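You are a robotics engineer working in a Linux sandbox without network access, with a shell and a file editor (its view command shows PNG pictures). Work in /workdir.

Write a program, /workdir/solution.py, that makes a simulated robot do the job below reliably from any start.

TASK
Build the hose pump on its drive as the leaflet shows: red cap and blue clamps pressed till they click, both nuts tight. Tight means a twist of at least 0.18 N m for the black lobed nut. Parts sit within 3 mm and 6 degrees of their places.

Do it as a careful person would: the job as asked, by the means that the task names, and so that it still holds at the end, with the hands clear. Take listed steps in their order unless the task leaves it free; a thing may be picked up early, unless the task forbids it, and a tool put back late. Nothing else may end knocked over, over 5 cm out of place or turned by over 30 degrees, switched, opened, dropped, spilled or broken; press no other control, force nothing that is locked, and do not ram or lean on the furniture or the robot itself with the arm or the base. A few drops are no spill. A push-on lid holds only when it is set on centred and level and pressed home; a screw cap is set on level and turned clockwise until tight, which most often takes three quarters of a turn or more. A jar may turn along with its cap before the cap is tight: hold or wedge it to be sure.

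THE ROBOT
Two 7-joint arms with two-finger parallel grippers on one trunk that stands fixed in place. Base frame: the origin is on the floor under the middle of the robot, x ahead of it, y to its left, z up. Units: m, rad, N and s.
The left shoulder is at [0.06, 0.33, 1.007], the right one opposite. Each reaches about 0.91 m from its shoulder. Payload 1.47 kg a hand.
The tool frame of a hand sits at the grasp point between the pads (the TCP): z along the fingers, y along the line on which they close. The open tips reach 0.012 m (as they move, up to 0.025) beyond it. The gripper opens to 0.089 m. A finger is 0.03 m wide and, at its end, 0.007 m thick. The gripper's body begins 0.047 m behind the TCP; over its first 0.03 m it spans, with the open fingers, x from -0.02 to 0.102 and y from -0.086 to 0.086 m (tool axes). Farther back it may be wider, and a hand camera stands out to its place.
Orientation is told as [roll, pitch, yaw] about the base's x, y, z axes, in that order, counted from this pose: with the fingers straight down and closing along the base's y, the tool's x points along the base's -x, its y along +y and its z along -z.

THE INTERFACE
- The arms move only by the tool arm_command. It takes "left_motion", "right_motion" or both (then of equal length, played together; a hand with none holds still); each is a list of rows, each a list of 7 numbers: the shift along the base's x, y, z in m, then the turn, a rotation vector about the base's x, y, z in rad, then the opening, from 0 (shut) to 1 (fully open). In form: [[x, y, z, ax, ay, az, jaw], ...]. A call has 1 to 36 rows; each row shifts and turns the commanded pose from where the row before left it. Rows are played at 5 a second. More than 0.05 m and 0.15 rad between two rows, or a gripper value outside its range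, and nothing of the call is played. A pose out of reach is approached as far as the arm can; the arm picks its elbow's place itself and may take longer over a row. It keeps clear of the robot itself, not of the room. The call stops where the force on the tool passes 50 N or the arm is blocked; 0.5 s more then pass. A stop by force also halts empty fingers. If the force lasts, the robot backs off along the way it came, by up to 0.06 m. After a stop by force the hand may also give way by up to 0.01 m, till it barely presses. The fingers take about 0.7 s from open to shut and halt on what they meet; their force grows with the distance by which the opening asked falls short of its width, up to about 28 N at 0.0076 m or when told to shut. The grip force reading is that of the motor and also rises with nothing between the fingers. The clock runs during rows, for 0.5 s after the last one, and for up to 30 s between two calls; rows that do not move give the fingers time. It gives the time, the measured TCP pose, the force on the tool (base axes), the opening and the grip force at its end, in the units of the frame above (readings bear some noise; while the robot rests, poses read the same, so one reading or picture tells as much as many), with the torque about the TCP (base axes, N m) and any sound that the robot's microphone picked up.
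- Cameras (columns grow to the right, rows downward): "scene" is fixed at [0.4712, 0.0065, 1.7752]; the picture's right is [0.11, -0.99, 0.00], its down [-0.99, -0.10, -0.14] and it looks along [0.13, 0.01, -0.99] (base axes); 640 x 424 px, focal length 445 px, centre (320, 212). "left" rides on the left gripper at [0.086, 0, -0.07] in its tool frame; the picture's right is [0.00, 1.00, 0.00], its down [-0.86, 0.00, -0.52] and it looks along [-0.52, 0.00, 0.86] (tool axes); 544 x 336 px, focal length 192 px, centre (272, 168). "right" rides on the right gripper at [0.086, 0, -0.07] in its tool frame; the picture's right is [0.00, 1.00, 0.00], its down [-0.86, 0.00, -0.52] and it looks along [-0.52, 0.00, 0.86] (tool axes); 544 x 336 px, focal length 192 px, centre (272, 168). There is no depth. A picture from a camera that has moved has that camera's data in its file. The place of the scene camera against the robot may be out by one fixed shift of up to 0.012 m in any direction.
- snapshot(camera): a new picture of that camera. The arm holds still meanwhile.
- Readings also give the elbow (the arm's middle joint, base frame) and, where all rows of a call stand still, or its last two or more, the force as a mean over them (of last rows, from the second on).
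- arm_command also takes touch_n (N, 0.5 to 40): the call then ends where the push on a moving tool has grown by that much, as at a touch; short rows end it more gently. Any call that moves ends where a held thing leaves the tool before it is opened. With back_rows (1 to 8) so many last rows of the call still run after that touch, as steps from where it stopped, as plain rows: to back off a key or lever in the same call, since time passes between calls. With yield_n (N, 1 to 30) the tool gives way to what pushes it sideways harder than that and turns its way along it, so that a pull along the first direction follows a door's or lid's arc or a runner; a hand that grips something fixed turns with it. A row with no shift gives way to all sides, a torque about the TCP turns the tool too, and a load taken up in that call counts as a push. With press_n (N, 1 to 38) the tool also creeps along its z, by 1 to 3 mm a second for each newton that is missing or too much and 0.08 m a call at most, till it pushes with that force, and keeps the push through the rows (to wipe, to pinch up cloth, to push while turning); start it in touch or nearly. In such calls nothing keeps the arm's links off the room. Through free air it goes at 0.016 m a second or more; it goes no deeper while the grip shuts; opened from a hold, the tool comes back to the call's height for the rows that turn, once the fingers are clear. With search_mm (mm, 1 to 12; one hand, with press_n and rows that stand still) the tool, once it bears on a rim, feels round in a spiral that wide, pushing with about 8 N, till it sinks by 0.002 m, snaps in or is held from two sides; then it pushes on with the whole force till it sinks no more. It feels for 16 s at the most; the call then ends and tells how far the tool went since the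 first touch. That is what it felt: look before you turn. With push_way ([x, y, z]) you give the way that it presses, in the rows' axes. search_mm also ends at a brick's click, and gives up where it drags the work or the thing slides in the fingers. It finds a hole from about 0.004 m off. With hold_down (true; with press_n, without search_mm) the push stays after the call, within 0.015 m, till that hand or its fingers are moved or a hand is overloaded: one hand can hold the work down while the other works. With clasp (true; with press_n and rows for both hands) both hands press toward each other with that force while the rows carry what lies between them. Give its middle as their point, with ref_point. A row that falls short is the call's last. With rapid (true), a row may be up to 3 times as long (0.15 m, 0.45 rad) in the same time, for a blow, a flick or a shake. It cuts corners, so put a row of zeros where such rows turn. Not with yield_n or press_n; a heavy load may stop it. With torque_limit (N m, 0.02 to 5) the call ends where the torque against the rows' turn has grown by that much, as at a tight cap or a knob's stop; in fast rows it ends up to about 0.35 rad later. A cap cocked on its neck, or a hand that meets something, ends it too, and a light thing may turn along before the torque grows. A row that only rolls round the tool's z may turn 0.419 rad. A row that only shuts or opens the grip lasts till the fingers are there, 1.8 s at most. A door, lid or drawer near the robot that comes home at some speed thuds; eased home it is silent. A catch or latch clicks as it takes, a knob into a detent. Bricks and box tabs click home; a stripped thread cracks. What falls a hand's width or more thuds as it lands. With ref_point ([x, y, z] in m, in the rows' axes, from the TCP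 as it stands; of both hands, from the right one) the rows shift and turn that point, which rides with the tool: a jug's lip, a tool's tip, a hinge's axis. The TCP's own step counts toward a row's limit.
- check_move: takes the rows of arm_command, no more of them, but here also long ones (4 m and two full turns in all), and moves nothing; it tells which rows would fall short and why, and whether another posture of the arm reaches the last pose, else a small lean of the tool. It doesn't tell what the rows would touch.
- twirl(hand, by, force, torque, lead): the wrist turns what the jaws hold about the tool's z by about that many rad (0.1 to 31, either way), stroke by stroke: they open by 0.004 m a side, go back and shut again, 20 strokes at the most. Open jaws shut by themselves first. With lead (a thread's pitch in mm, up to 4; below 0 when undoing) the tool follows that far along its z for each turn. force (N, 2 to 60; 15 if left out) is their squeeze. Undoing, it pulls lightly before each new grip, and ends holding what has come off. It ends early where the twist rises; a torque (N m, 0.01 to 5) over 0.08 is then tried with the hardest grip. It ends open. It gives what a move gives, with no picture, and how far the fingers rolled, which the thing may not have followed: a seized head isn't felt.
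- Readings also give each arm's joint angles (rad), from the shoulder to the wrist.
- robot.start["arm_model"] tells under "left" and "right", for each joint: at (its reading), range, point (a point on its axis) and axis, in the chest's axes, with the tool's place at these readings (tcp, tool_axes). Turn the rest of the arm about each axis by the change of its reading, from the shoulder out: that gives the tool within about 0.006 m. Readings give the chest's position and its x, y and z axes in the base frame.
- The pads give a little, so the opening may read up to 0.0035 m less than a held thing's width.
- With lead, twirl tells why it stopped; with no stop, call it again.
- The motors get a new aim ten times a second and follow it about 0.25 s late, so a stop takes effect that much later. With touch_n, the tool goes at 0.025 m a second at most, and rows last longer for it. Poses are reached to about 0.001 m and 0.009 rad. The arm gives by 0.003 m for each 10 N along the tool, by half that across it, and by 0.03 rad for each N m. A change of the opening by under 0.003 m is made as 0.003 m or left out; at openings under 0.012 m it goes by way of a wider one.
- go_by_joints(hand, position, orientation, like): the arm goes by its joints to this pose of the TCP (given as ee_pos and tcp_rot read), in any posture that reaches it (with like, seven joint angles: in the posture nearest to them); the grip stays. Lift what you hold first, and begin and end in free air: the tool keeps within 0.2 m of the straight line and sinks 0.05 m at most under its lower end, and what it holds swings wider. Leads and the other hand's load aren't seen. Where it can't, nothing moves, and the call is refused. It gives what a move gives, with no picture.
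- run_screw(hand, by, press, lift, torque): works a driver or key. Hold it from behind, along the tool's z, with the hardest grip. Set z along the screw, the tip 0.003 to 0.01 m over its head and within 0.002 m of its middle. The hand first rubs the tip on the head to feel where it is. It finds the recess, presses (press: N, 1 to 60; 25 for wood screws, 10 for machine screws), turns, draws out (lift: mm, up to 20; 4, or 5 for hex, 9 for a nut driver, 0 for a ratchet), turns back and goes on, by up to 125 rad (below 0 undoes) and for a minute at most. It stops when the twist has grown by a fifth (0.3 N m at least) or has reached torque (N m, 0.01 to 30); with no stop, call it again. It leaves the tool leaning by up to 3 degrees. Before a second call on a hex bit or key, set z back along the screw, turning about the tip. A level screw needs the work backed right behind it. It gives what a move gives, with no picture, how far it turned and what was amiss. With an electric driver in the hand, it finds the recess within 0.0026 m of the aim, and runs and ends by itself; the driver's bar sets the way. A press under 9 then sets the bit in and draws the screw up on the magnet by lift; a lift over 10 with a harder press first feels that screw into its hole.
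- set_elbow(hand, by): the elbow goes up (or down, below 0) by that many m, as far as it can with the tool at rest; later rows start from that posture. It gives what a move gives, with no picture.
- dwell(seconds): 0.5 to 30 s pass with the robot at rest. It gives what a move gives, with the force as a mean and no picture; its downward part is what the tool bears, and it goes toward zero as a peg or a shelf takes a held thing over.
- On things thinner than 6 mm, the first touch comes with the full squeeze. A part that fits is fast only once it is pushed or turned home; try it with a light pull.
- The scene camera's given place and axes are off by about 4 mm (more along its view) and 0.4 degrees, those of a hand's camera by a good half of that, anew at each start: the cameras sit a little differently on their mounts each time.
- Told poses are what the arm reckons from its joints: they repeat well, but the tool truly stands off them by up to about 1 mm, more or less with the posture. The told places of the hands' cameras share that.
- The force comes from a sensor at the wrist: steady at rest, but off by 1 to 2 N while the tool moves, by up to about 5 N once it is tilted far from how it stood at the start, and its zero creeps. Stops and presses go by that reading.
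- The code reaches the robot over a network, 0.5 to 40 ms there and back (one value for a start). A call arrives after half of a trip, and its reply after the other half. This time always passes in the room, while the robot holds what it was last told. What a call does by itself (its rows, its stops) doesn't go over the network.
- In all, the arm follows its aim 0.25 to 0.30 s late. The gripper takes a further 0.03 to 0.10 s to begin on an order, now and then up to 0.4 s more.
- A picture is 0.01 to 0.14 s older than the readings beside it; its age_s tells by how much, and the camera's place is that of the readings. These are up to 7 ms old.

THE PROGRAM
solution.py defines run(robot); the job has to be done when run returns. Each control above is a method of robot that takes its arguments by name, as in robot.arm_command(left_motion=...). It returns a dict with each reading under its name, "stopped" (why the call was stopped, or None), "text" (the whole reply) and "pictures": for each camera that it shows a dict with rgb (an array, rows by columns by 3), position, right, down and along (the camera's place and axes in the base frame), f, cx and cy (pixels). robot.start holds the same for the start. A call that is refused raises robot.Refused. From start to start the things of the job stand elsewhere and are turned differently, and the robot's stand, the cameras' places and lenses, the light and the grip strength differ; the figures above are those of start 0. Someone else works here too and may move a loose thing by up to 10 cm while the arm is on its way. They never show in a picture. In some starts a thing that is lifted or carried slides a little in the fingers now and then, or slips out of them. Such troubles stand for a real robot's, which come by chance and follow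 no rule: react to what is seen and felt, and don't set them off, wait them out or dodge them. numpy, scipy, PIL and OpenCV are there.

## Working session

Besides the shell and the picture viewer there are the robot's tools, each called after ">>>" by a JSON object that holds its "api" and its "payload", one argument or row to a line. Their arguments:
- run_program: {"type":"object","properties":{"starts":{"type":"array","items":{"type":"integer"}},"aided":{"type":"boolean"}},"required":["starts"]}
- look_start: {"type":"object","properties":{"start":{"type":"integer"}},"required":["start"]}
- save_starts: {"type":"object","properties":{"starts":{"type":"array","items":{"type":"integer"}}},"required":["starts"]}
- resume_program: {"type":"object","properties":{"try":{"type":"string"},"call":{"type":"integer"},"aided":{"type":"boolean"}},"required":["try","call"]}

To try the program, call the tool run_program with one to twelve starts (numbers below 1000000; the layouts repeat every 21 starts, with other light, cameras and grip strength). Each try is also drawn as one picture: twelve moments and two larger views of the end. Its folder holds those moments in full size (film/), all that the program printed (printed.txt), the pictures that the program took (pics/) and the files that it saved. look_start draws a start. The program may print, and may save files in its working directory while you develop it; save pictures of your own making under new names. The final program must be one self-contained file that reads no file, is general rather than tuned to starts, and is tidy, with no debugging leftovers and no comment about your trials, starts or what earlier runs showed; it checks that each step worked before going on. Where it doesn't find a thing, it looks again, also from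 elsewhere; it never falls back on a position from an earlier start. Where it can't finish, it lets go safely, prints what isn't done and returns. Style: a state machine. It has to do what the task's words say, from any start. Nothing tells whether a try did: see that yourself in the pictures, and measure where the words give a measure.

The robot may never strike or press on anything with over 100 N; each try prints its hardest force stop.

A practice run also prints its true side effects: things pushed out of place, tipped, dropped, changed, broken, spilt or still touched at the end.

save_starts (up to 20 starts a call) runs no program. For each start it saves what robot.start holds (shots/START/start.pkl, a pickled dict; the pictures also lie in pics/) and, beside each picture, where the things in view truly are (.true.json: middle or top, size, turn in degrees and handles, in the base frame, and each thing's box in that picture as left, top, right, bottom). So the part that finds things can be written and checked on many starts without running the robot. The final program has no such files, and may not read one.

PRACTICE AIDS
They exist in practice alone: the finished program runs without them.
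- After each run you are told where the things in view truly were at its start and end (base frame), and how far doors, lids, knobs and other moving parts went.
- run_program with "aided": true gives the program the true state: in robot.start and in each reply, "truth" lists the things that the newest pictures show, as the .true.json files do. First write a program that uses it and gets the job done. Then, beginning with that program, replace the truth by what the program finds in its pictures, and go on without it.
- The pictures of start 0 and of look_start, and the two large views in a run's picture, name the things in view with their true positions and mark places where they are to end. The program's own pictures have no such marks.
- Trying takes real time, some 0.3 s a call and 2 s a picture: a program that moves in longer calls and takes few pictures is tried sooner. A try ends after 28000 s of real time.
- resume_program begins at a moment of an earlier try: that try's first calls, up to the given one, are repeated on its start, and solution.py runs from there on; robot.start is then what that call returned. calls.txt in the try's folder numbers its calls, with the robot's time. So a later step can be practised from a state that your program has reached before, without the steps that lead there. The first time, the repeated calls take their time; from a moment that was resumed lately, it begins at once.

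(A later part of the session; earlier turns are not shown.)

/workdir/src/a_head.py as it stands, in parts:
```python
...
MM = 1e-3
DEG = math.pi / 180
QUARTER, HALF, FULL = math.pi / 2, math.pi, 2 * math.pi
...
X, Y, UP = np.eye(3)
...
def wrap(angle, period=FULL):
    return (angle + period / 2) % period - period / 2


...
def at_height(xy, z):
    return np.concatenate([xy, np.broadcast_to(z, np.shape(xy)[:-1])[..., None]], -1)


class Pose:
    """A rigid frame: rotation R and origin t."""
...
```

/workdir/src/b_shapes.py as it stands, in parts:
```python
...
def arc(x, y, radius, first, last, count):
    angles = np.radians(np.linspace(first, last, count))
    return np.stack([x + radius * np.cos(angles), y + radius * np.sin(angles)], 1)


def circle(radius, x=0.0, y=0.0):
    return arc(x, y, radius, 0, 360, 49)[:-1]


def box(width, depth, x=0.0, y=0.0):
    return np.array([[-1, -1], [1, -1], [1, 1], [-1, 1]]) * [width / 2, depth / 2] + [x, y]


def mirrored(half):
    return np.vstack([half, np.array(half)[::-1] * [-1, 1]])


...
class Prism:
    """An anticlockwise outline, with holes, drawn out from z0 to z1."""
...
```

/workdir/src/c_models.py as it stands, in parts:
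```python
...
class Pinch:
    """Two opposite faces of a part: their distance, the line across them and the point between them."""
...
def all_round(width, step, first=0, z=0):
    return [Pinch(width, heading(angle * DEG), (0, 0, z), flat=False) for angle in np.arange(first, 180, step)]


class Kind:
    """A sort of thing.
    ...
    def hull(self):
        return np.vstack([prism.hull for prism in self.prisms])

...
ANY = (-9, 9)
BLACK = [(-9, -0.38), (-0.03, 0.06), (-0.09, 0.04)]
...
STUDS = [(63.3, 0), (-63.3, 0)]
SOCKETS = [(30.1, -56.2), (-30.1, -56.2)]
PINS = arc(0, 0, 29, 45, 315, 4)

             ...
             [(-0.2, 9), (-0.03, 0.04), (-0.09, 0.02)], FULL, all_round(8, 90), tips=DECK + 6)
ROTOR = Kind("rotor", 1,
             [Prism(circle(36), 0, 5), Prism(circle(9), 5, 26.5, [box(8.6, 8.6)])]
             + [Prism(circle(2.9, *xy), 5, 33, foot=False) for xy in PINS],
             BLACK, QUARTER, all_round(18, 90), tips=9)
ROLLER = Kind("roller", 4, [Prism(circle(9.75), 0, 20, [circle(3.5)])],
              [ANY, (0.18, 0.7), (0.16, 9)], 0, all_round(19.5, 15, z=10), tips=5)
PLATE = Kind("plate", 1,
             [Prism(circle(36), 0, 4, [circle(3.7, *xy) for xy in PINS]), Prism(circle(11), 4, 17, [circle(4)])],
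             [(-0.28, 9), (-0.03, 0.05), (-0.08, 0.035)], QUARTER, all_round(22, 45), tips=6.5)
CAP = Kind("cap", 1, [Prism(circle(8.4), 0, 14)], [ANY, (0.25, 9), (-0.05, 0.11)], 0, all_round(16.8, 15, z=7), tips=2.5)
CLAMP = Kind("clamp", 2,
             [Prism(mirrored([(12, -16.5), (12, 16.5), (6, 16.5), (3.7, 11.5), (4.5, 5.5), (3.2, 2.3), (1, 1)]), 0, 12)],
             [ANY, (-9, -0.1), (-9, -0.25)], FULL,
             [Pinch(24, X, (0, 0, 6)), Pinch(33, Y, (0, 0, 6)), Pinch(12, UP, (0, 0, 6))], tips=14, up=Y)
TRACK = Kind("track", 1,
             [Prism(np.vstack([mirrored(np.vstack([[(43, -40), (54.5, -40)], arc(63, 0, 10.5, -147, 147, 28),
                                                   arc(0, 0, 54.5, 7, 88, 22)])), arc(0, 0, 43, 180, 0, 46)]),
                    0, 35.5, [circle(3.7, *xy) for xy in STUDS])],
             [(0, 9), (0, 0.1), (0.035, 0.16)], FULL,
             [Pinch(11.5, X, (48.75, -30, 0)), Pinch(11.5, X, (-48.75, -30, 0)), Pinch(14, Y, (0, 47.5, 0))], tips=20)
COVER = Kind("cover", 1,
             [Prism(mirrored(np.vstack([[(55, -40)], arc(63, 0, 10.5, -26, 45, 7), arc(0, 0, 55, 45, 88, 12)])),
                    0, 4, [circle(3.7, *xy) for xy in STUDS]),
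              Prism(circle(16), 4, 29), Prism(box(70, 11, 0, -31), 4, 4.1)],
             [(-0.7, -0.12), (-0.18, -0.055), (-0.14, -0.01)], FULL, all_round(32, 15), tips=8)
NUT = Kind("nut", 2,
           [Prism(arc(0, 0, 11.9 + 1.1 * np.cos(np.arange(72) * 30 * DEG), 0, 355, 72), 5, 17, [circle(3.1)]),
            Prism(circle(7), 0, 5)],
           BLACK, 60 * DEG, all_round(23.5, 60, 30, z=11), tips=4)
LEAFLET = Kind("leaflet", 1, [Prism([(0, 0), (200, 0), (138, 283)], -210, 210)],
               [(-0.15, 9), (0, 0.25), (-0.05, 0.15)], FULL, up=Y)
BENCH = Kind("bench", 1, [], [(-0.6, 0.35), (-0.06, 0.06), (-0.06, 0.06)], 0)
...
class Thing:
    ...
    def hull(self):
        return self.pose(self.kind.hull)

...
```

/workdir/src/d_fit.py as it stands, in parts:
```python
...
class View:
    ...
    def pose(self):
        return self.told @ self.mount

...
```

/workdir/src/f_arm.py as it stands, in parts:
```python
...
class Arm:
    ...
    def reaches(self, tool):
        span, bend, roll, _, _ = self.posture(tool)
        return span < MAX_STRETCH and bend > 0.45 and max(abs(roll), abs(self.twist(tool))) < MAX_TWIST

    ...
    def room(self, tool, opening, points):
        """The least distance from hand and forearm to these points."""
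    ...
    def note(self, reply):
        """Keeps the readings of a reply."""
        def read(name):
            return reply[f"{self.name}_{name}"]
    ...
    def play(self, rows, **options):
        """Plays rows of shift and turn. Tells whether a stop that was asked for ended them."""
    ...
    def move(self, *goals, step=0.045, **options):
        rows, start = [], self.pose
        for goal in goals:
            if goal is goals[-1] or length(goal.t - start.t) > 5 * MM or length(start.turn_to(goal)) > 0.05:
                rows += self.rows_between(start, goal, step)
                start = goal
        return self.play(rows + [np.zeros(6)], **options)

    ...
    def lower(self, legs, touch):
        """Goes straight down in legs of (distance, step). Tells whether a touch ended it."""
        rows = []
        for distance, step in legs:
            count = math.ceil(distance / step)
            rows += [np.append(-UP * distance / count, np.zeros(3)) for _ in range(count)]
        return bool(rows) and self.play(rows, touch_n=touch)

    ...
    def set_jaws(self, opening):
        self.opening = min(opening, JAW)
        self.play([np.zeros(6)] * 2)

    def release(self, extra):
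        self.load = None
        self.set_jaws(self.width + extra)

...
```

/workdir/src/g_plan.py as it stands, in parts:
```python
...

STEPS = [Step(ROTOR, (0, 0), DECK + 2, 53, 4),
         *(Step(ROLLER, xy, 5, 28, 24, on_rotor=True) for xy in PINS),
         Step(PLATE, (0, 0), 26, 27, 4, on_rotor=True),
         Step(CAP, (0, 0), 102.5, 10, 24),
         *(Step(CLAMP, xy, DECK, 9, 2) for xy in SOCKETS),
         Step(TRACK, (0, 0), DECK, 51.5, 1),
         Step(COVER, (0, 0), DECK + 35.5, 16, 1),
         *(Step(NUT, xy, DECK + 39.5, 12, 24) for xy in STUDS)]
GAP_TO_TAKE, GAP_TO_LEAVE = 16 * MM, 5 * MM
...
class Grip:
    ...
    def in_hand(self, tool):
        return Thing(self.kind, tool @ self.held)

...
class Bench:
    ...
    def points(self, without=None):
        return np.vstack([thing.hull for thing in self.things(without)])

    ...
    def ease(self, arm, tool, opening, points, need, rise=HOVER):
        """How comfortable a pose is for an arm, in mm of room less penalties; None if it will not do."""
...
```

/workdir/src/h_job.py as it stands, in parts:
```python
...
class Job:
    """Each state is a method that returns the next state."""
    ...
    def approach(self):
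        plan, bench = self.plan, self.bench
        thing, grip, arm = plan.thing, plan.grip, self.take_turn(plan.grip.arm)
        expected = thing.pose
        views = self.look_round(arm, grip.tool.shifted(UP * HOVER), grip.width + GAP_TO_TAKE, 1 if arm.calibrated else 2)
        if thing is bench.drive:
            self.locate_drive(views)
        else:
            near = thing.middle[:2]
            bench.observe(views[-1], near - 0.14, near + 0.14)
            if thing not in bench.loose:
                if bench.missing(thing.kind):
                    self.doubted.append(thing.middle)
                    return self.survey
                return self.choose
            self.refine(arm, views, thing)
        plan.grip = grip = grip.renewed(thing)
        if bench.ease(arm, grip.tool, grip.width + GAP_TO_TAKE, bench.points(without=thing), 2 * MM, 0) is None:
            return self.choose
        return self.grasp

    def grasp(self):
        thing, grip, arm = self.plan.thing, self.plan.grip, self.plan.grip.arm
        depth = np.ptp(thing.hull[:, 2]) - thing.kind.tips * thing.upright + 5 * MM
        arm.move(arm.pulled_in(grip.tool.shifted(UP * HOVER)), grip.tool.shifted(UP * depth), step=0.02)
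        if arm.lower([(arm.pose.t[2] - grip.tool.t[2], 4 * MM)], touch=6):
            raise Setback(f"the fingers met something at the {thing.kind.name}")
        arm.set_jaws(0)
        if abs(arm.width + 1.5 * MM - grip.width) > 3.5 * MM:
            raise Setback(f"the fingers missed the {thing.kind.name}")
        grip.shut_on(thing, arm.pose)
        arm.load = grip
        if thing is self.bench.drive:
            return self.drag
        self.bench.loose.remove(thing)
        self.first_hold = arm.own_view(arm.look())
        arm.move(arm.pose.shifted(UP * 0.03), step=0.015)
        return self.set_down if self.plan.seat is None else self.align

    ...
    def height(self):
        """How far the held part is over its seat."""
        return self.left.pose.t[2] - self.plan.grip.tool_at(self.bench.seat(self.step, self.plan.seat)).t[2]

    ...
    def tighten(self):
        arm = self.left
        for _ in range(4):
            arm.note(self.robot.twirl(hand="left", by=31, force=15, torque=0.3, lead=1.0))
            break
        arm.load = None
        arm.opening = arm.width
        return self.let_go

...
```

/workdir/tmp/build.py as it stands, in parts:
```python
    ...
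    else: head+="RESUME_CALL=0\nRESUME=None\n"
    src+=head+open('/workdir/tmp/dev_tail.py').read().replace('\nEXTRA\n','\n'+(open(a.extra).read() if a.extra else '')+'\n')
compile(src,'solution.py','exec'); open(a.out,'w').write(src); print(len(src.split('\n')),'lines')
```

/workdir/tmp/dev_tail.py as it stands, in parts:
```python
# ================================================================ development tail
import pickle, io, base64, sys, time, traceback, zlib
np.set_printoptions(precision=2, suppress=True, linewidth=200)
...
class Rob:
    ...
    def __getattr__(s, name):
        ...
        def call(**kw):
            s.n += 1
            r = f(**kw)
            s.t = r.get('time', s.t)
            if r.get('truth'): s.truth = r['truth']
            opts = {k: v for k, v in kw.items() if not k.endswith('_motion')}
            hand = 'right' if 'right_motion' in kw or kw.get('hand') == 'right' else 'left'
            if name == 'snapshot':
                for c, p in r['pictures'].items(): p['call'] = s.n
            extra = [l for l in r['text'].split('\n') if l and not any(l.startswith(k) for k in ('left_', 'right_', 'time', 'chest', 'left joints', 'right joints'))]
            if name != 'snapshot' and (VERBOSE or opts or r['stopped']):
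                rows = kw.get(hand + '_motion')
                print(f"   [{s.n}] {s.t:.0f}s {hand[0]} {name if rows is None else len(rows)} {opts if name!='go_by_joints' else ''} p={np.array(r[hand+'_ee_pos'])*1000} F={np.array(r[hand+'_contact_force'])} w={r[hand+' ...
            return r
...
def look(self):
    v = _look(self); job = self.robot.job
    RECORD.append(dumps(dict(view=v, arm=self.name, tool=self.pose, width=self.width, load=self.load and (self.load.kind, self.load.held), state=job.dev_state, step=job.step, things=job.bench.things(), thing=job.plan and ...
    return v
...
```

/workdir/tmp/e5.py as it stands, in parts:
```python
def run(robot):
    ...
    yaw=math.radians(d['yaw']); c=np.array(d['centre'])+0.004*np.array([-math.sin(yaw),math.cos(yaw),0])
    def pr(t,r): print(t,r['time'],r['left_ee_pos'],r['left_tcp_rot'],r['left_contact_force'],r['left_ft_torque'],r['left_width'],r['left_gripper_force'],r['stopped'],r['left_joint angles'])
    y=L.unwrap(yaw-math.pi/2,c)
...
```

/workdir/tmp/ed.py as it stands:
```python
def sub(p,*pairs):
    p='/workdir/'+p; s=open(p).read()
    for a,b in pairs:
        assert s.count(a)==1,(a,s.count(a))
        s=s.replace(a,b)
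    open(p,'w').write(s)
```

View /workdir/tmp/v.png

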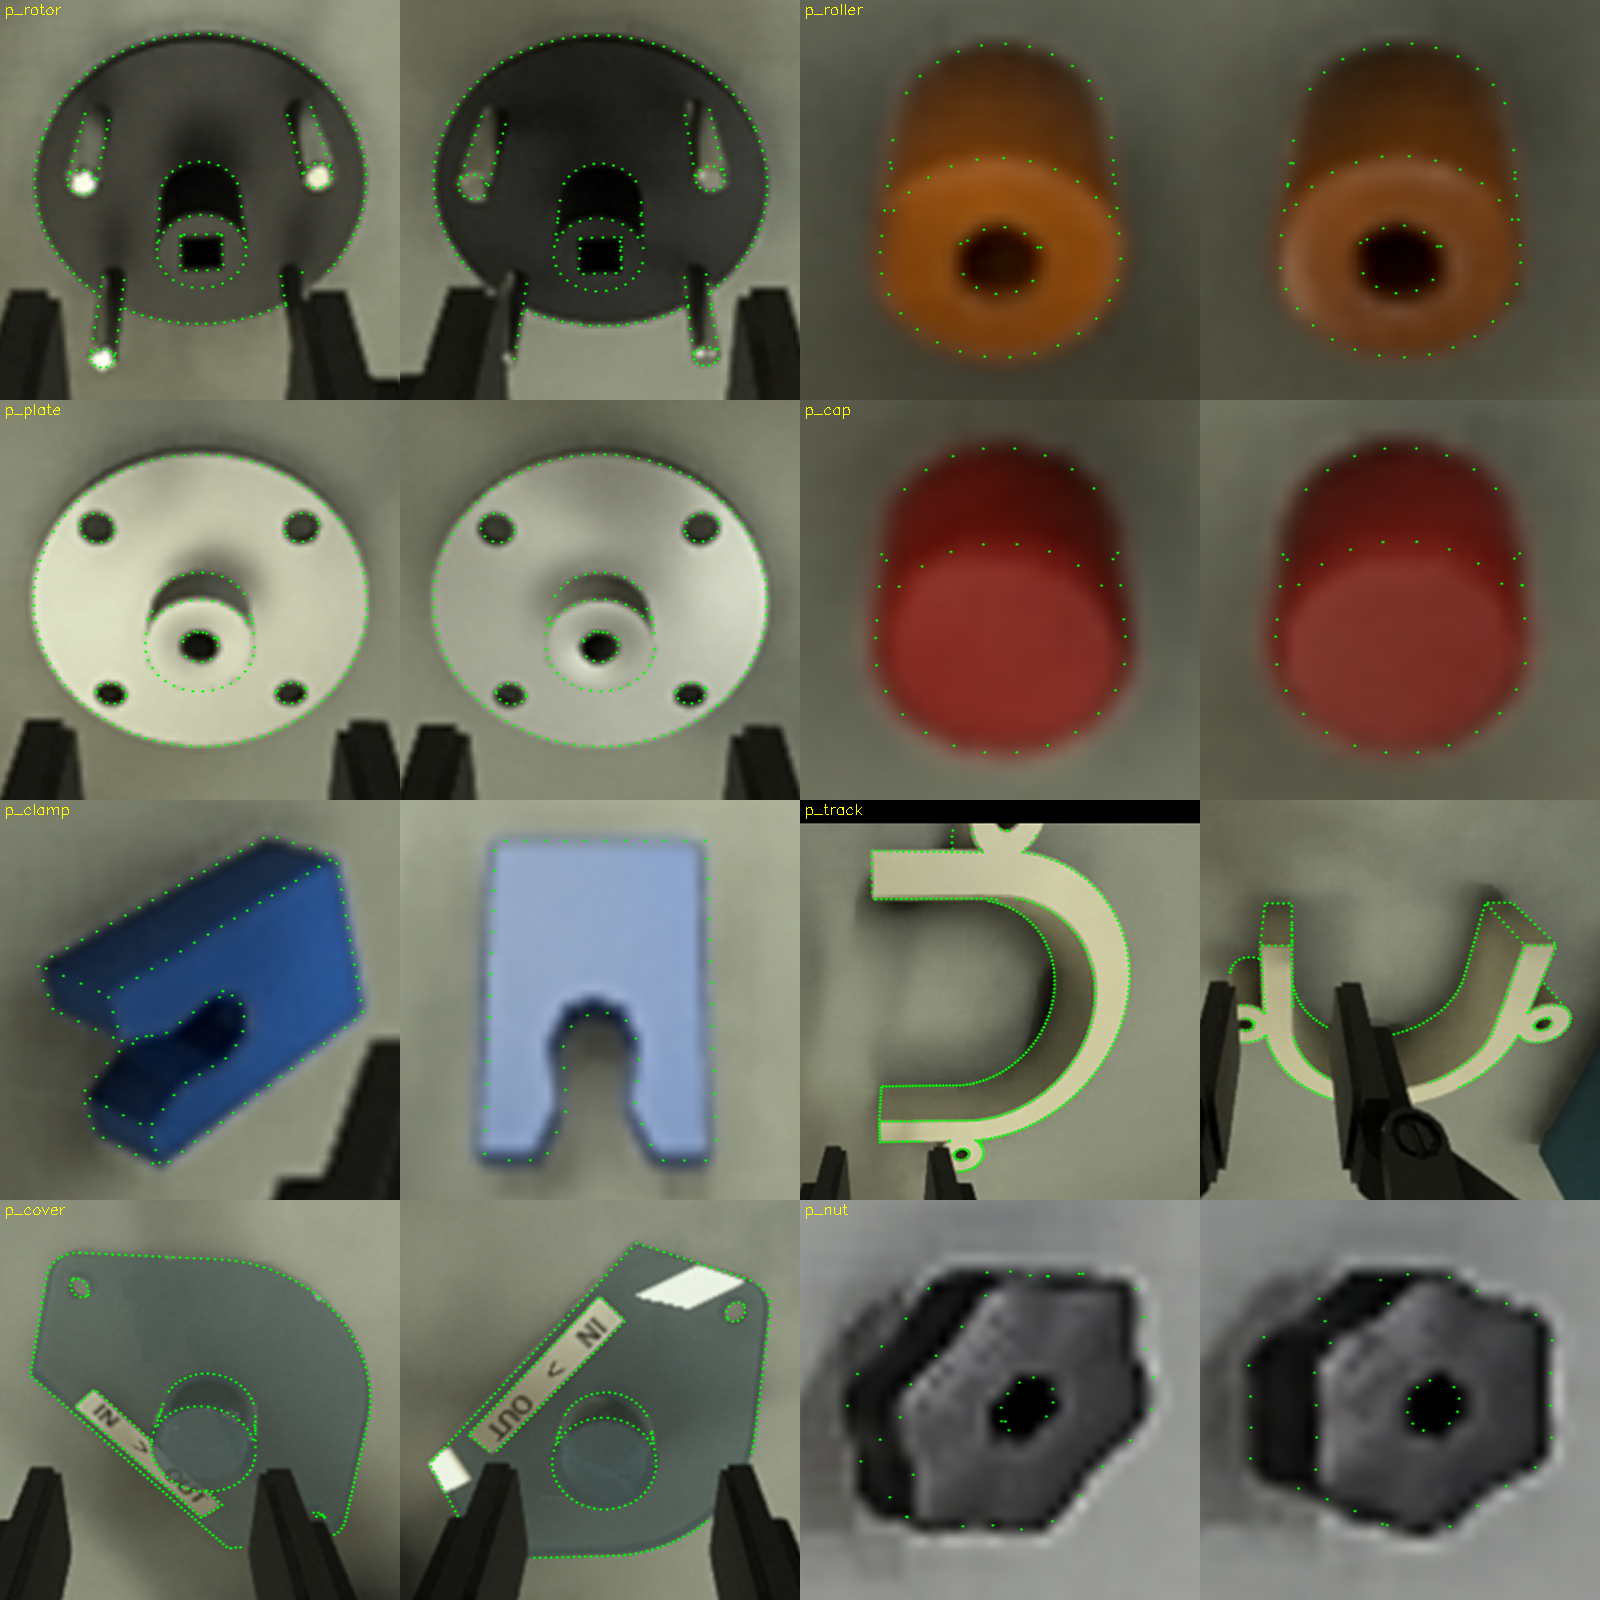

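```bash
cd /workdir; python - <<'EOF'
exec(open('tmp/ed.py').read())
p='src/c_models.py'; s=open(p).read()
old=s[s.index('ROTOR = Kind'):s.index('LEAFLET = Kind')]
new='''ROTOR = Kind("rotor", 1,
             [Prism(circle(36.1), 0, 5), Prism(circle(8.8), 5, 26.2, [box(8.6, 8.6)])]
             + [Prism(circle(2.6, *xy), 5, 33.2, foot=False) for xy in PINS],
             BLACK, QUARTER, all_round(18, 90), tips=9)
ROLLER = Kind("roller", 4, [Prism(circle(9.75), 0, 19.3, [circle(3.3)])],
              [ANY, (0.18, 0.7), (0.16, 9)], 0, all_round(19.7, 15, z=10), tips=5)
PLATE = Kind("plate", 1,
             [Prism(circle(35.8), 0, 4, [circle(3.6, *xy) for xy in PINS]), Prism(circle(11), 4, 16, [circle(3.7)])],
             [(-0.28, 9), (-0.03, 0.05), (-0.08, 0.035)], QUARTER, all_round(22, 45), tips=6.5)
CAP = Kind("cap", 1, [Prism(circle(8.3), 0, 13)], [ANY, (0.25, 9), (-0.05, 0.11)], 0, all_round(16.6, 15, z=7), tips=2.5)
CLAMP = Kind("clamp", 2,
             [Prism(mirrored([(11.9, -16.3), (11.9, 16.3), (6, 16.3), (3.7, 11.3), (4.3, 5.2), (3.1, 2.3), (1, 1.3)]),
                    0.2, 11.8)],
             [ANY, (-9, -0.1), (-9, -0.25)], FULL,
             [Pinch(24, X, (0, 0, 6)), Pinch(33, Y, (0, 0, 6)), Pinch(12, UP, (0, 0, 6))], tips=14, up=Y)
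TRACK = Kind("track", 1,
             [Prism(np.vstack([mirrored(np.vstack([[(43.3, -40), (55.2, -40)], arc(63.4, 0, 10.7, -140, 140, 28),
                                                   arc(0, 0, 55.1, 8, 88, 22)])), arc(0, 0, 43.3, 180, 0, 46)]),
                    0, 35.4, [circle(3.6, *xy) for xy in STUDS])],
             [(0, 9), (0, 0.1), (0.035, 0.16)], FULL,
             [Pinch(12, X, (49.2, -30, 0)), Pinch(12, X, (-49.2, -30, 0)), Pinch(14, Y, (0, 48, 0))], tips=20)
COVER = Kind("cover", 1,
             [Prism(mirrored(np.vstack([[(55.4, -39.7)], arc(63.3, 0, 11, -26, 45, 7), arc(0, 0, 55.1, 45, 88, 12)])),
                    0, 5, [circle(3.5, *xy) for xy in STUDS]),
              Prism(circle(17), 5, 28), Prism(box(70.4, 11.6, 0, -30.8), 5, 5.1)],
             [(-0.7, -0.12), (-0.18, -0.055), (-0.14, -0.01)], FULL, all_round(34.5, 15), tips=9)
NUT = Kind("nut", 2,
           [Prism(arc(0, 0, 11.8 + 0.8 * np.cos(np.arange(72) * 30 * DEG), 0, 355, 72), 5.5, 16.3, [circle(2.6)]),
            Prism(circle(7), 0, 5.5)],
           BLACK, 60 * DEG, all_round(23, 60, 30, z=11), tips=4)
'''
open(p,'w').write(s.replace(old,new))
sub('src/c_models.py',("PINS = arc(0, 0, 29,","PINS = arc(0, 0, 29.1,"))
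sub('src/g_plan.py',("DECK + 2, 53, 4)","DECK + 2, 52.5, 4)"),("(0, 0), 102.5, 10, 24)","(0, 0), 103, 9.5, 24)"),("DECK + 35.5, 16, 1)","DECK + 36, 15.5, 1)"),("DECK + 39.5, 12, 24)","DECK + 41, 10.5, 24)"))
sub('src/h_job.py',("abs(arm.width + 1.5 * MM - grip.width) > 3.5 * MM","abs(arm.width - grip.width) > 3 * MM"),
("        if bench.ease(arm, grip.tool, grip.width + GAP_TO_TAKE, bench.points(without=thing), 2 * MM, 0) is None:","        if not arm.reaches(grip.tool) or arm.room(grip.tool, grip.width + GAP_TO_TAKE, bench.points(without=thing)) < 2 * MM:"),
("""        for _ in range(4):
            arm.note(self.robot.twirl(hand="left", by=31, force=15, torque=0.3, lead=1.0))
            break
""","""        for _ in range(3):
            arm.note(self.robot.twirl(hand="left", by=31, force=15, torque=0.3, lead=1.0))
            self.height()
            arm.look()
"""))
EOF
python - <<'EOF'
s=open('/workdir/tmp/dev_tail.py').read()
s=s.replace("""' | '.join(extra)[:420])""","""re.sub(r'stopped in row (\\d+) \\(\\w+ hand\\): the force on the tool changed.*', r'TOUCH \\1', ' | '.join(extra))[:420])""").replace("import pickle, io,","import re, pickle, io,")
s=s.replace("""w={r[hand+'_width']*1000:.1f}\"""","""Tz={r[hand+'_ft_torque'][2]:.2f} w={r[hand+'_width']*1000:.1f}\"""")
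open('/workdir/tmp/dev_tail.py','w').write(s)
EOF
python tmp/build.py --extra tmp/x1.py --resume 14 90
```

```text
try 014_start10 call 450 choose
1445 lines
```

>>> {"api": "resume_program", "payload": {
  "try": "014_start10",
  "call": 450,
  "aided": true
}}

```text
start 10: the program ran to its end; ended at 1268 s after 94 calls; force stops 0; side effects: none; picture: runs/015_start10/film.png
truly, at the start (base frame, m): pump drive middle [0.675, 0.185, 0.796], turned 12.0 degrees; cream pump track middle [0.696, 0.382, 0.758], turned 102.0 degrees; black pump rotor middle [0.569, 0.391, 0.756], turned -156.0 degrees; orange roller middle [0.51, -0.006, 0.75], turned -92.0 degrees; orange roller middle [0.455, 0.332, 0.75], turned 170.0 degrees; orange roller middle [0.439, 0.267, 0.75], turned -17.0 degrees; orange roller middle [0.644, -0.221, 0.75], turned -35.0 degrees; silver rotor plate middle [0.601, 0.624, 0.749], turned -47.0 degrees; clear pump cover middle [0.687, -0.035, 0.754], turned 110.0 degrees; blue tube clamp middle [0.54, 0.228, 0.746], turned 140.0 degrees; black lobed nut middle [0.477, -0.079, 0.748], turned 16.0 degrees; blue tube clamp middle [0.46, 0.093, 0.746], turned 91.0 degrees; black lobed nut middle [0.524, 0.135, 0.748], turned -121.0 degrees; red rotor cap middle [0.547, -0.073, 0.747], turned -83.0 degrees
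truly, at the end (base frame, m): pump drive middle [0.675, 0.185, 0.796], turned 12.0 degrees; cream pump track middle [0.672, 0.197, 0.816], turned 11.0 degrees; black pump rotor middle [0.674, 0.189, 0.816], turned -171.0 degrees; orange roller middle [0.657, 0.166, 0.815], turned -14.0 degrees; orange roller middle [0.698, 0.172, 0.815], turned -8.0 degrees; silver rotor plate middle [0.674, 0.189, 0.834], turned -80.0 degrees; clear pump cover middle [0.673, 0.197, 0.848], turned 12.0 degrees; blue tube clamp middle [0.656, 0.128, 0.815], turned 12.0 degrees; black lobed nut middle [0.612, 0.176, 0.848], turned -66.0 degrees; blue tube clamp middle [0.715, 0.141, 0.815], turned -168.0 degrees; black lobed nut middle [0.735, 0.202, 0.848], turned -138.0 degrees
e wrist rose to the torque asked for
      off seat [[-0.12  0.41 -0.22] [-0.7  -0.13 15.16]]
#16 call 513 t=1074 let_go 
#18 call 515 t=1076 approach nut (477.3 -80.1 740.0 y15.4) left tilt 0 twist -0 -> seat
      refine (477.9 -78.6 741.5 y16.4) 0.78 [[ 0.83 -0.7   1.49] [-0.   -0.   -0.37]]
#19 call 519 t=1082 grasp 
   [521] 1085s l 5 {'touch_n': 6} p=[478.  -79.2 769.8] F=[-0.7 -1.3  0.2] Tz=0.00 w=39.1 
#20 call 524 t=1089 align 
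      drive (675.0 190.8 740.3 y12.1) 0.72 lean 0.02 singles [ 0.06 -0.14 -0.03] [-0.07 -0.    0.55] rotor (0.3 0.1 58.9 y-1.5)
      hold [[ 2.07  0.09 -1.54] [-0.19  2.74  1.19]]0.48 [[-0.3   0.01  0.43] [0.18 0.73 0.2 ]]0.52 [[-0.17 -0.12  0.19] [-0.28  1.46  2.  ]]0.66
      drive (674.9 190.7 740.3 y12.1) 0.73 lean 0.01 singles [ 0.14 -0.07 -0.  ] [0.02 0.07 0.59] [-0.35 -0.15  0.39] rotor (0.3 0.1 58.9 y-1.5)
      hold [[ 2.12  0.07 -1.39] [-0.23  2.66  1.33]]0.48 [[ 0.15 -0.12  0.08] [-0.3   1.33  2.11]]0.66
      drive (674.9 190.7 740.3 y12.0) 0.73 lean 0.01 singles [0.03 0.09 0.56] [-0.33 -0.12  0.37] [-0.23 -0.12  0.29] rotor (0.3 0.1 58.9 y-1.5)
      hold [[ 1.59  0.16 -0.84] [-0.28  2.25  2.24]]0.49 [[0.24 0.05 0.12] [-0.15  1.31  2.29]]0.65
#21 call 533 t=1099 insert 
      off seat [[ 0.52  0.13 15.27] [ 0.03  0.4  -0.29]]
   [534] 1101s l 17 {'touch_n': 5} p=[612.9 177.  876. ] F=[-0.7 -0.7  0.9] Tz=0.02 w=26.0 TOUCH 8
      off seat [[0.02 0.03 8.17] [-0.08  0.41 -0.29]]
      off seat [[0.02 0.03 8.17] [-0.08  0.41 -0.29]]
#22 call 534 t=1101 tighten 
   [535] 1164s l twirl {'hand': 'left', 'by': 31, 'force': 15, 'torque': 0.3, 'lead': 1.0} p=[613.  176.9 872.6] F=[-0.9 -0.7  0.4] Tz=0.00 w=38.9 fingers rolled: 17.628 | strokes: 7
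      off seat [[ 0.12 -0.07  4.77] [  -0.3     0.75 -111.5 ]]
   [537] 1224s l twirl {'hand': 'left', 'by': 31, 'force': 15, 'torque': 0.3, 'lead': 1.0} p=[612.1 176.7 868.4] F=[-0.6 -0.6  0.6] Tz=-0.01 w=38.9 fingers rolled: 15.708 | strokes: 6
      off seat [[-0.78 -0.27  0.57] [   0.86    1.06 -111.9 ]]
   [539] 1259s l twirl {'hand': 'left', 'by': 31, 'force': 15, 'torque': 0.3, 'lead': 1.0} p=[612.6 176.8 867.8] F=[-0.7 -0.2  0.5] Tz=0.00 w=39.1 fingers rolled: 4.59 | strokes: 4 | stopped: the twist at the wrist rose to the torque asked for
      off seat [[-0.28 -0.17 -0.03] [ 1.34 -0.35  9.96]]
#23 call 540 t=1259 let_go 
#25 call 542 t=1261 finish 
   [544] 1268s l go_by_joints  p=[ 196.8  705.9 1006.6] F=[-0.2 -0.3  0.2] Tz=0.00 w=39.1 
calls 544 sim 1268.2 real 820
```

```bash
cd /workdir; grep -v "^      drive" runs/015_start10/printed.txt | cut -c1-260 | head -56
```

```text
#1 call 450 t=0 approach cover (696.9 -37.9 740.0 y109.5) left tilt 10 twist 5 -> (637.4 -38.0 740.0 y105.0)
      refine (694.4 -32.0 741.8 y110.2) 0.65 [[0.33 0.14 1.84] [-0.   -0.   -0.09]]
#2 call 455 t=836 grasp 
   [457] 840s l 7 {'touch_n': 6} p=[693.6 -31.1 777.4] F=[-0.3 -0.9  0.1] Tz=0.03 w=50.4 
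#3 call 460 t=843 set_down 
      hold [[ 0.04 -0.18  0.03] [-0.09  0.06 -0.15]]0.70 [[ 0.02 -0.11  0.22] [-0.11 -0.26 -0.27]]0.71
   [464] 852s l 12 {'touch_n': 3} p=[636.  -37.4 777.7] F=[ 0.  -0.8  0.6] Tz=0.03 w=34.7 TOUCH 11
#5 call 466 t=855 approach cover (637.2 -38.1 740.0 y105.0) left tilt 0 twist 3 -> seat
      refine (637.4 -38.4 741.9 y105.0) 0.68 [[ 0.6  -0.    1.87] [-0.  -0.  -0.1]]
#6 call 470 t=864 grasp 
   [472] 867s l 6 {'touch_n': 6} p=[637.6 -38.3 775. ] F=[-0.5 -0.9  0.3] Tz=0.00 w=50.4 
#7 call 475 t=870 align 
      hold [[-0.25 -0.09  0.14] [ 0.04  0.11 -0.01]]0.73 [[-0.28 -0.02  0.19] [0.09 0.18 0.04]]0.69 [[-0.12 -0.01  0.1 ] [ 0.17  0.15 -0.01]]0.72
      hold [[-0.05 -0.08 -0.01] [-0.08 -0.05 -0.02]]0.73 [[ 0.04 -0.01  0.01] [ 0.01 -0.07 -0.01]]0.73
      hold [[-0.08 -0.04  0.01] [-0.04 -0.   -0.01]]0.73 [[ 0.03  0.03 -0.02] [ 0.06  0.02 -0.  ]]0.74
#8 call 484 t=880 insert 
      off seat [[-0.34  0.81 19.93] [-0.33  0.03 -0.25]]
   [485] 885s l 18 {'touch_n': 5} p=[674.4 190.  869.2] F=[-0.7 -0.9  1.1] Tz=-0.02 w=34.5 TOUCH 18
      off seat [[0.06 0.21 1.13] [-0.09 -0.13 -0.14]]
      off seat [[0.06 0.21 1.13] [-0.09 -0.13 -0.14]]
#9 call 485 t=885 let_go 
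#11 call 488 t=888 approach nut (523.9 135.5 740.0 y-1.0) left tilt 0 twist -38 -> seat
      refine (524.1 136.3 741.6 y-0.6) 0.79 [[ 0.59 -0.99  1.6 ] [-0.   -0.    0.41]]
#12 call 492 t=896 grasp 
   [494] 899s l 5 {'touch_n': 6} p=[524.3 136.5 770.7] F=[-0.3 -1.   0.1] Tz=0.01 w=39.6 
#13 call 497 t=902 align 
      hold [[-1.68 -0.04  1.42] [ 0.49  0.51 -0.07]]0.69 [[0.26 0.03 0.02] [-0.04  2.47  0.16]]0.65 [[-0.68  0.18  0.67] [ 0.45  1.73 -1.58]]0.69
      hold [[-1.3  -0.14  1.48] [ 0.48  0.46 -0.06]]0.69 [[ 0.22 -0.03  0.29] [ 0.48  1.83 -1.31]]0.68
      hold [[-1.3  -0.26  1.48] [ 0.47  0.46 -0.06]]0.69 [[-0.19 -0.07  0.63] [ 0.4   1.61 -1.63]]0.67
#14 call 506 t=914 insert 
      off seat [[ 0.18 -0.49 15.08] [0.15 0.2  0.21]]
   [507] 916s l 17 {'touch_n': 5} p=[736.2 202.5 876.8] F=[-0.6 -0.7  0.4] Tz=0.01 w=26.0 TOUCH 8
      off seat [[-0.12 -0.29  8.38] [0.15 0.2  0.21]]
      off seat [[-0.12 -0.29  8.38] [0.15 0.2  0.21]]
#15 call 507 t=916 tighten 
   [508] 979s l twirl {'hand': 'left', 'by': 31, 'force': 15, 'torque': 0.3, 'lead': 1.0} p=[735.5 202.5 872.7] F=[-0.4 -0.8  0.1] Tz=0.00 w=38.9 fingers rolled: 17.977 | strokes: 7
      off seat [[-0.82 -0.29  4.28] [   0.57    0.37 -130.02]]
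   [510] 1040s l twirl {'hand': 'left', 'by': 31, 'force': 15, 'torque': 0.3, 'lead': 1.0} p=[735.9 202.9 869.3] F=[-0.5 -0.8  0.3] Tz=0.00 w=38.9 fingers rolled: 15.708 | strokes: 6
      off seat [[-0.42  0.11  0.88] [   0.09   -0.75 -129.79]]
   [512] 1074s l twirl {'hand': 'left', 'by': 31, 'force': 15, 'torque': 0.3, 'lead': 1.0} p=[736.2 203.2 868.2] F=[-0.5 -0.9  0.1] Tz=0.01 w=39.1 fingers rolled: 4.485 | strokes: 4 | stopped: the twist at the wrist rose to the torque asked for
      off seat [[-0.12  0.41 -0.22] [-0.7  -0.13 15.16]]
#16 call 513 t=1074 let_go 
#18 call 515 t=1076 approach nut (477.3 -80.1 740.0 y15.4) left tilt 0 twist -0 -> seat
      refine (477.9 -78.6 741.5 y16.4) 0.78 [[ 0.83 -0.7   1.49] [-0.   -0.   -0.37]]
#19 call 519 t=1082 grasp 
   [521] 1085s l 5 {'touch_n': 6} p=[478.  -79.2 769.8] F=[-0.7 -1.3  0.2] Tz=0.00 w=39.1 
#20 call 524 t=1089 align 
      hold [[ 2.07  0.09 -1.54] [-0.19  2.74  1.19]]0.48 [[-0.3   0.01  0.43] [0.18 0.73 0.2 ]]0.52 [[-0.17 -0.12  0.19] [-0.28  1.46  2.  ]]0.66
      hold [[ 2.12  0.07 -1.39] [-0.23  2.66  1.33]]0.48 [[ 0.15 -0.12  0.08] [-0.3   1.33  2.11]]0.66
      hold [[ 1.59  0.16 -0.84] [-0.28  2.25  2.24]]0.49 [[0.24 0.05 0.12] [-0.15  1.31  2.29]]0.65
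#21 call 533 t=1099 insert 
      off seat [[ 0.52  0.13 15.27] [ 0.03  0.4  -0.29]]
   [534] 1101s l 17 {'touch_n': 5} p=[612.9 177.  876. ] F=[-0.7 -0.7  0.9] Tz=0.02 w=26.0 TOUCH 8
      off seat [[0.02 0.03 8.17] [-0.08  0.41 -0.29]]
      off seat [[0.02 0.03 8.17] [-0.08  0.41 -0.29]]
#22 call 534 t=1101 tighten 
```

View /workdir/runs/015_start10/film.png

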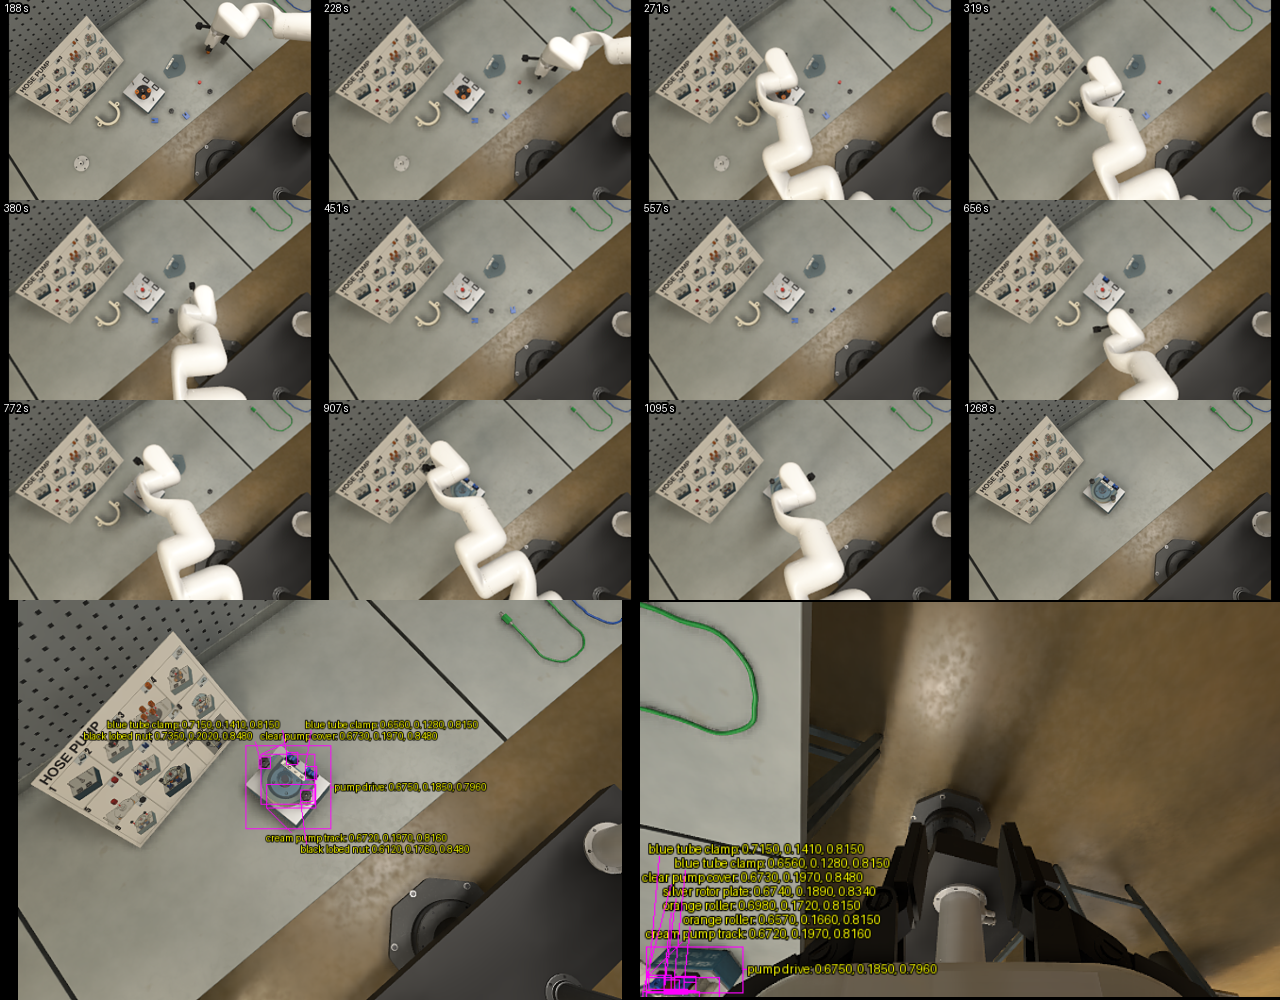

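```bash
cd /workdir; cat > tmp/x3.py <<'EOF'
def lg(self):
    arm=self.left; arm.load=None
    arm.set_jaws(0); arm.play([np.zeros(6)]*3)
    y0=arm.pose.yaw
    def rd(tag): print(tag,'turn %.1f'%(wrap(y0-arm.pose.yaw)/DEG),'T',np.array(arm.reply['left_ft_torque'])*1000,'F',arm.force,'w %.1f'%(arm.width*1000),'g',arm.reply['left_gripper_force'],[l for l in arm.reply['text'].split('\n') if 'heard' in l])
    rd('start')
    for i in range(26):
        a=0.015 if i<10 else 0.08
        arm.play([np.r_[0,0,0,0,0,-a],np.zeros(6),np.zeros(6)]); rd(i)
    arm.set_jaws(0.036)
    raise SystemExit
Job.let_go=lg
EOF
python tmp/build.py --extra tmp/x3.py --resume 15 23
```

```text
try 015_start10 call 540 let_go
1431 lines
```

>>> {"api": "resume_program", "payload": {
  "try": "015_start10",
  "call": 540,
  "aided": true
}}

```text
start 10: the program ran to its end; ended at 1294 s after 29 calls; force stops 0; side effects: none; picture: runs/016_start10/film.png
truly, at the start (base frame, m): pump drive middle [0.675, 0.185, 0.796], turned 12.0 degrees; cream pump track middle [0.696, 0.382, 0.758], turned 102.0 degrees; black pump rotor middle [0.569, 0.391, 0.756], turned -156.0 degrees; orange roller middle [0.51, -0.006, 0.75], turned -92.0 degrees; orange roller middle [0.455, 0.332, 0.75], turned 170.0 degrees; orange roller middle [0.439, 0.267, 0.75], turned -17.0 degrees; orange roller middle [0.644, -0.221, 0.75], turned -35.0 degrees; silver rotor plate middle [0.601, 0.624, 0.749], turned -47.0 degrees; clear pump cover middle [0.687, -0.035, 0.754], turned 110.0 degrees; blue tube clamp middle [0.54, 0.228, 0.746], turned 140.0 degrees; black lobed nut middle [0.477, -0.079, 0.748], turned 16.0 degrees; blue tube clamp middle [0.46, 0.093, 0.746],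 turned 91.0 degrees; black lobed nut middle [0.524, 0.135, 0.748], turned -121.0 degrees; red rotor cap middle [0.547, -0.073, 0.747], turned -83.0 degrees
truly, at the end (base frame, m): pump drive middle [0.675, 0.185, 0.796], turned 12.0 degrees; cream pump track middle [0.672, 0.197, 0.816], turned 11.0 degrees; black pump rotor middle [0.674, 0.189, 0.816], turned -171.0 degrees; orange roller middle [0.657, 0.166, 0.815], turned -14.0 degrees; orange roller middle [0.698, 0.172, 0.815], turned -8.0 degrees; silver rotor plate middle [0.674, 0.189, 0.834], turned -80.0 degrees; clear pump cover middle [0.673, 0.197, 0.848], turned 12.0 degrees; blue tube clamp middle [0.656, 0.128, 0.815], turned 12.0 degrees; black lobed nut middle [0.612, 0.176, 0.848], turned -72.0 degrees; blue tube clamp middle [0.715, 0.141, 0.815], turned -168.0 degrees; black lobed nut middle [0.735, 0.202, 0.848], turned -138.0 degrees; pump leaflet middle [0.935, 0.381, 0.873], turned -76.0 degrees
start turn 0.0 T [100. 130.  10.] F [-1.4  0.1  1.8] w 25.3 g 28.0 []
0 turn 0.2 T [ 80. 180. 180.] F [-1.3 -0.1  1.8] w 25.3 g 27.6 []
1 turn 1.1 T [ 80.  80. 260.] F [-1.8 -0.2  1.9] w 25.3 g 27.9 []
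2 turn 1.9 T [ 60. -20. 240.] F [-2.   0.   1.6] w 25.3 g 28.1 []
3 turn 3.1 T [  0.  30. 310.] F [ 0.6 -0.8  0.3] w 25.3 g 28.0 []
4 turn 3.7 T [ 80.  30. 300.] F [ 1.2 -1.1  0.2] w 25.3 g 27.8 []
5 turn 4.4 T [ 30.  70. 350.] F [ 1.  -0.9  0.3] w 25.5 g 28.0 []
6 turn 5.6 T [ -10. -260.  250.] F [-2.4  0.4  1.5] w 25.5 g 27.9 []
7 turn 6.2 T [ -10. -250.  260.] F [ 0.7 -0.7  0.6] w 25.5 g 27.9 []
8 turn 7.0 T [   0. -330.  230.] F [ 0.4 -0.8  0.7] w 25.5 g 28.3 []
9 turn 8.3 T [  40. -250.  260.] F [ 0.7 -0.9  0.4] w 25.5 g 27.9 []
10 turn 12.8 T [ -40. -370.  190.] F [-0.5  0.1  0.3] w 26.0 g 28.0 []
11 turn 17.4 T [  40. -370.  150.] F [-0.1 -0.5  0.3] w 26.0 g 27.8 []
12 turn 21.9 T [  70. -350.   90.] F [-0.8 -0.5  0.5] w 25.5 g 27.9 []
13 turn 26.8 T [ 80. 120.  50.] F [0.3 0.3 0.8] w 25.5 g 28.2 []
14 turn 31.2 T [120.  80. 170.] F [ 1.  -0.8  0.5] w 25.3 g 28.4 []
15 turn 35.3 T [  40. -150.  290.] F [-1.   0.9  1.6] w 25.3 g 27.9 []
16 turn 40.1 T [170.  60. 300.] F [-2.2 -0.4  2.1] w 25.5 g 27.8 []
17 turn 44.8 T [   0. -270.  250.] F [-0.6  0.2  0.2] w 26.0 g 27.7 []
18 turn 49.5 T [180.  50. 170.] F [ 1.1 -1.4  0.6] w 26.0 g 28.3 []
19 turn 54.1 T [   0. -370.   60.] F [ 0.9 -0.4  0.3] w 25.5 g 27.5 []
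20 turn 58.9 T [210.  60.  70.] F [ 0.2 -0.4  0.6] w 25.3 g 28.0 []
21 turn 63.1 T [ -30. -290.  130.] F [ 0.4 -1.2  0.7] w 24.8 g 27.8 []
22 turn 67.5 T [ -90. -140.  390.] F [1.9 0.7 0.5] w 25.3 g 28.0 []
23 turn 72.1 T [ 50. -30. 130.] F [0.7 1.  0.5] w 25.5 g 28.3 []
24 turn 76.9 T [250.  50. 130.] F [-1.9 -2.   0.5] w 26.0 g 28.0 []
25 turn 81.7 T [330. -30. 100.] F [ 0.9 -1.   0.6] w 26.0 g 27.9 []
calls 569 sim 1293.5 real 150
```

```bash
cd /workdir; cat > tmp/x3.py <<'EOF'
def lg(self):
    arm=self.left; arm.load=None
    for t in (0.3,0.45,0.6,0.9,1.5):
        arm.note(self.robot.twirl(hand="left", by=3, force=15, torque=t, lead=1.5)); print(arm.reply['stopped'], [k for k in arm.reply if 'left' not in k and 'right' not in k] if t==0.3 else '')
        self.robot.snapshot(camera='scene')
        print([(x['centre'],x['yaw']) for x in self.robot.truth if 'nut' in x['name']])
    raise SystemExit
Job.let_go=lg
EOF
python tmp/build.py --extra tmp/x3.py --resume 15 23
```

```text
try 015_start10 call 540 let_go
1427 lines
```

>>> {"api": "resume_program", "payload": {
  "try": "015_start10",
  "call": 540,
  "aided": true
}}

```text
start 10: the program ran to its end; ended at 1376 s after 10 calls; force stops 0; side effects: none; picture: runs/017_start10/film.png
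truly, at the start (base frame, m): pump drive middle [0.675, 0.185, 0.796], turned 12.0 degrees; cream pump track middle [0.696, 0.382, 0.758], turned 102.0 degrees; black pump rotor middle [0.569, 0.391, 0.756], turned -156.0 degrees; orange roller middle [0.51, -0.006, 0.75], turned -92.0 degrees; orange roller middle [0.455, 0.332, 0.75], turned 170.0 degrees; orange roller middle [0.439, 0.267, 0.75], turned -17.0 degrees; orange roller middle [0.644, -0.221, 0.75], turned -35.0 degrees; silver rotor plate middle [0.601, 0.624, 0.749], turned -47.0 degrees; clear pump cover middle [0.687, -0.035, 0.754], turned 110.0 degrees; blue tube clamp middle [0.54, 0.228, 0.746], turned 140.0 degrees; black lobed nut middle [0.477, -0.079, 0.748], turned 16.0 degrees; blue tube clamp middle [0.46, 0.093, 0.746], turned 91.0 degrees; black lobed nut middle [0.524, 0.135, 0.748], turned -121.0 degrees; red rotor cap middle [0.547, -0.073, 0.747], turned -83.0 degrees
truly, at the end (base frame, m): pump drive middle [0.674, 0.185, 0.796], turned 12.0 degrees; cream pump track middle [0.672, 0.197, 0.816], turned 11.0 degrees; black pump rotor middle [0.674, 0.189, 0.816], turned -171.0 degrees; orange roller middle [0.657, 0.166, 0.815], turned -14.0 degrees; orange roller middle [0.697, 0.172, 0.815], turned -8.0 degrees; silver rotor plate middle [0.674, 0.189, 0.834], turned -80.0 degrees; clear pump cover middle [0.672, 0.197, 0.848], turned 11.0 degrees; blue tube clamp middle [0.656, 0.128, 0.815], turned 12.0 degrees; black lobed nut middle [0.612, 0.177, 0.848], turned -74.0 degrees; blue tube clamp middle [0.714, 0.141, 0.815], turned -168.0 degrees; black lobed nut middle [0.735, 0.202, 0.848], turned -138.0 degrees; pump leaflet middle [0.935, 0.381, 0.873], turned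 -76.0 degrees
   [541] 1271s l twirl {'hand': 'left', 'by': 3, 'force': 15, 'torque': 0.3, 'lead': 1.5} p=[612.5 176.8 867.7] F=[-0.5 -0.5  0.7] Tz=0.00 w=38.0 fingers rolled: 0.017 | strokes: 2 | stopped: the twist at the wrist rose to the torque asked for
the twist at the wrist rose to the torque asked for ['stopped', 'text', 'time', 'chest position', 'chest axes', 'fingers rolled', 'strokes', 'truth', 'pictures']
[([0.612, 0.176, 0.848], -68.0), ([0.735, 0.202, 0.848], -138.0)]
   [543] 1307s l twirl {'hand': 'left', 'by': 3, 'force': 15, 'torque': 0.45, 'lead': 1.5} p=[612.7 176.5 866.9] F=[-0.5 -0.5  0.2] Tz=0.00 w=38.4 fingers rolled: 3.002 | strokes: 5
None 
[([0.612, 0.176, 0.848], -71.0), ([0.735, 0.202, 0.848], -138.0)]
   [545] 1330s l twirl {'hand': 'left', 'by': 3, 'force': 15, 'torque': 0.6, 'lead': 1.5} p=[613.1 177.1 867.2] F=[-0.7 -0.4  0.5] Tz=0.01 w=38.9 fingers rolled: 3.002 | strokes: 3
None 
[([0.612, 0.176, 0.848], -72.0), ([0.735, 0.202, 0.848], -138.0)]
   [547] 1354s l twirl {'hand': 'left', 'by': 3, 'force': 15, 'torque': 0.9, 'lead': 1.5} p=[611.8 176.9 866.4] F=[-0.8 -0.3  0.2] Tz=0.00 w=39.1 fingers rolled: 3.002 | strokes: 3
None 
[([0.612, 0.176, 0.848], -73.0), ([0.735, 0.202, 0.848], -138.0)]
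   [549] 1376s l twirl {'hand': 'left', 'by': 3, 'force': 15, 'torque': 1.5, 'lead': 1.5} p=[612.2 177.2 866. ] F=[-0.8 -0.3  0.2] Tz=0.01 w=38.0 fingers rolled: 3.002 | strokes: 3
None 
[([0.612, 0.177, 0.848], -74.0), ([0.735, 0.202, 0.848], -138.0)]
calls 550 sim 1375.9 real 319
```

```bash
cd /workdir; cat > tmp/x3.py <<'EOF'
def pr(self):
    arm = self.left
    tool = arm.pose
    top = self.plan.grip.in_hand(tool).hull[:, 2].max()
    arm.release(GAP_TO_LEAVE)
    arm.move(Pose(tool.R, at_height(tool.t[:2], top + 0.034)), step=0.01)
    arm.set_jaws(0)
    arm.lower([(0.014, 1.5 * MM)], touch=3)
    f0=arm.force
    def rd(tag): print(tag,arm.pose.t*1000,'F',arm.force,'lean %.2f'%(arm.pose.lean/DEG),[l for l in arm.reply['text'].split('\n') if 'heard' in l], arm.reply.get('heard'))
    rd('touch')
    for i in range(12):
        f=arm.force-f0
        arm.play([np.r_[f[:2]*0.15*MM,-1.3*MM,0,0,0],np.zeros(6)]); rd(i)
        if arm.force[2]>38: break
    arm.play([np.r_[0,0,5*MM,0,0,0]]*4); rd('up')
    arm.lower([(0.014, 1.5 * MM)], touch=3); rd('touch')
    try:
        arm.play([np.zeros(6)]*15,press_n=30,yield_n=4); rd('yield')
    except Exception as e: print(e)
    arm.play([np.zeros(6)]*2); rd('after')
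    raise SystemExit
Job.press=pr
EOF
python tmp/build.py --extra tmp/x3.py --resume 14 28
```

```text
try 014_start10 call 205 press
1442 lines
```

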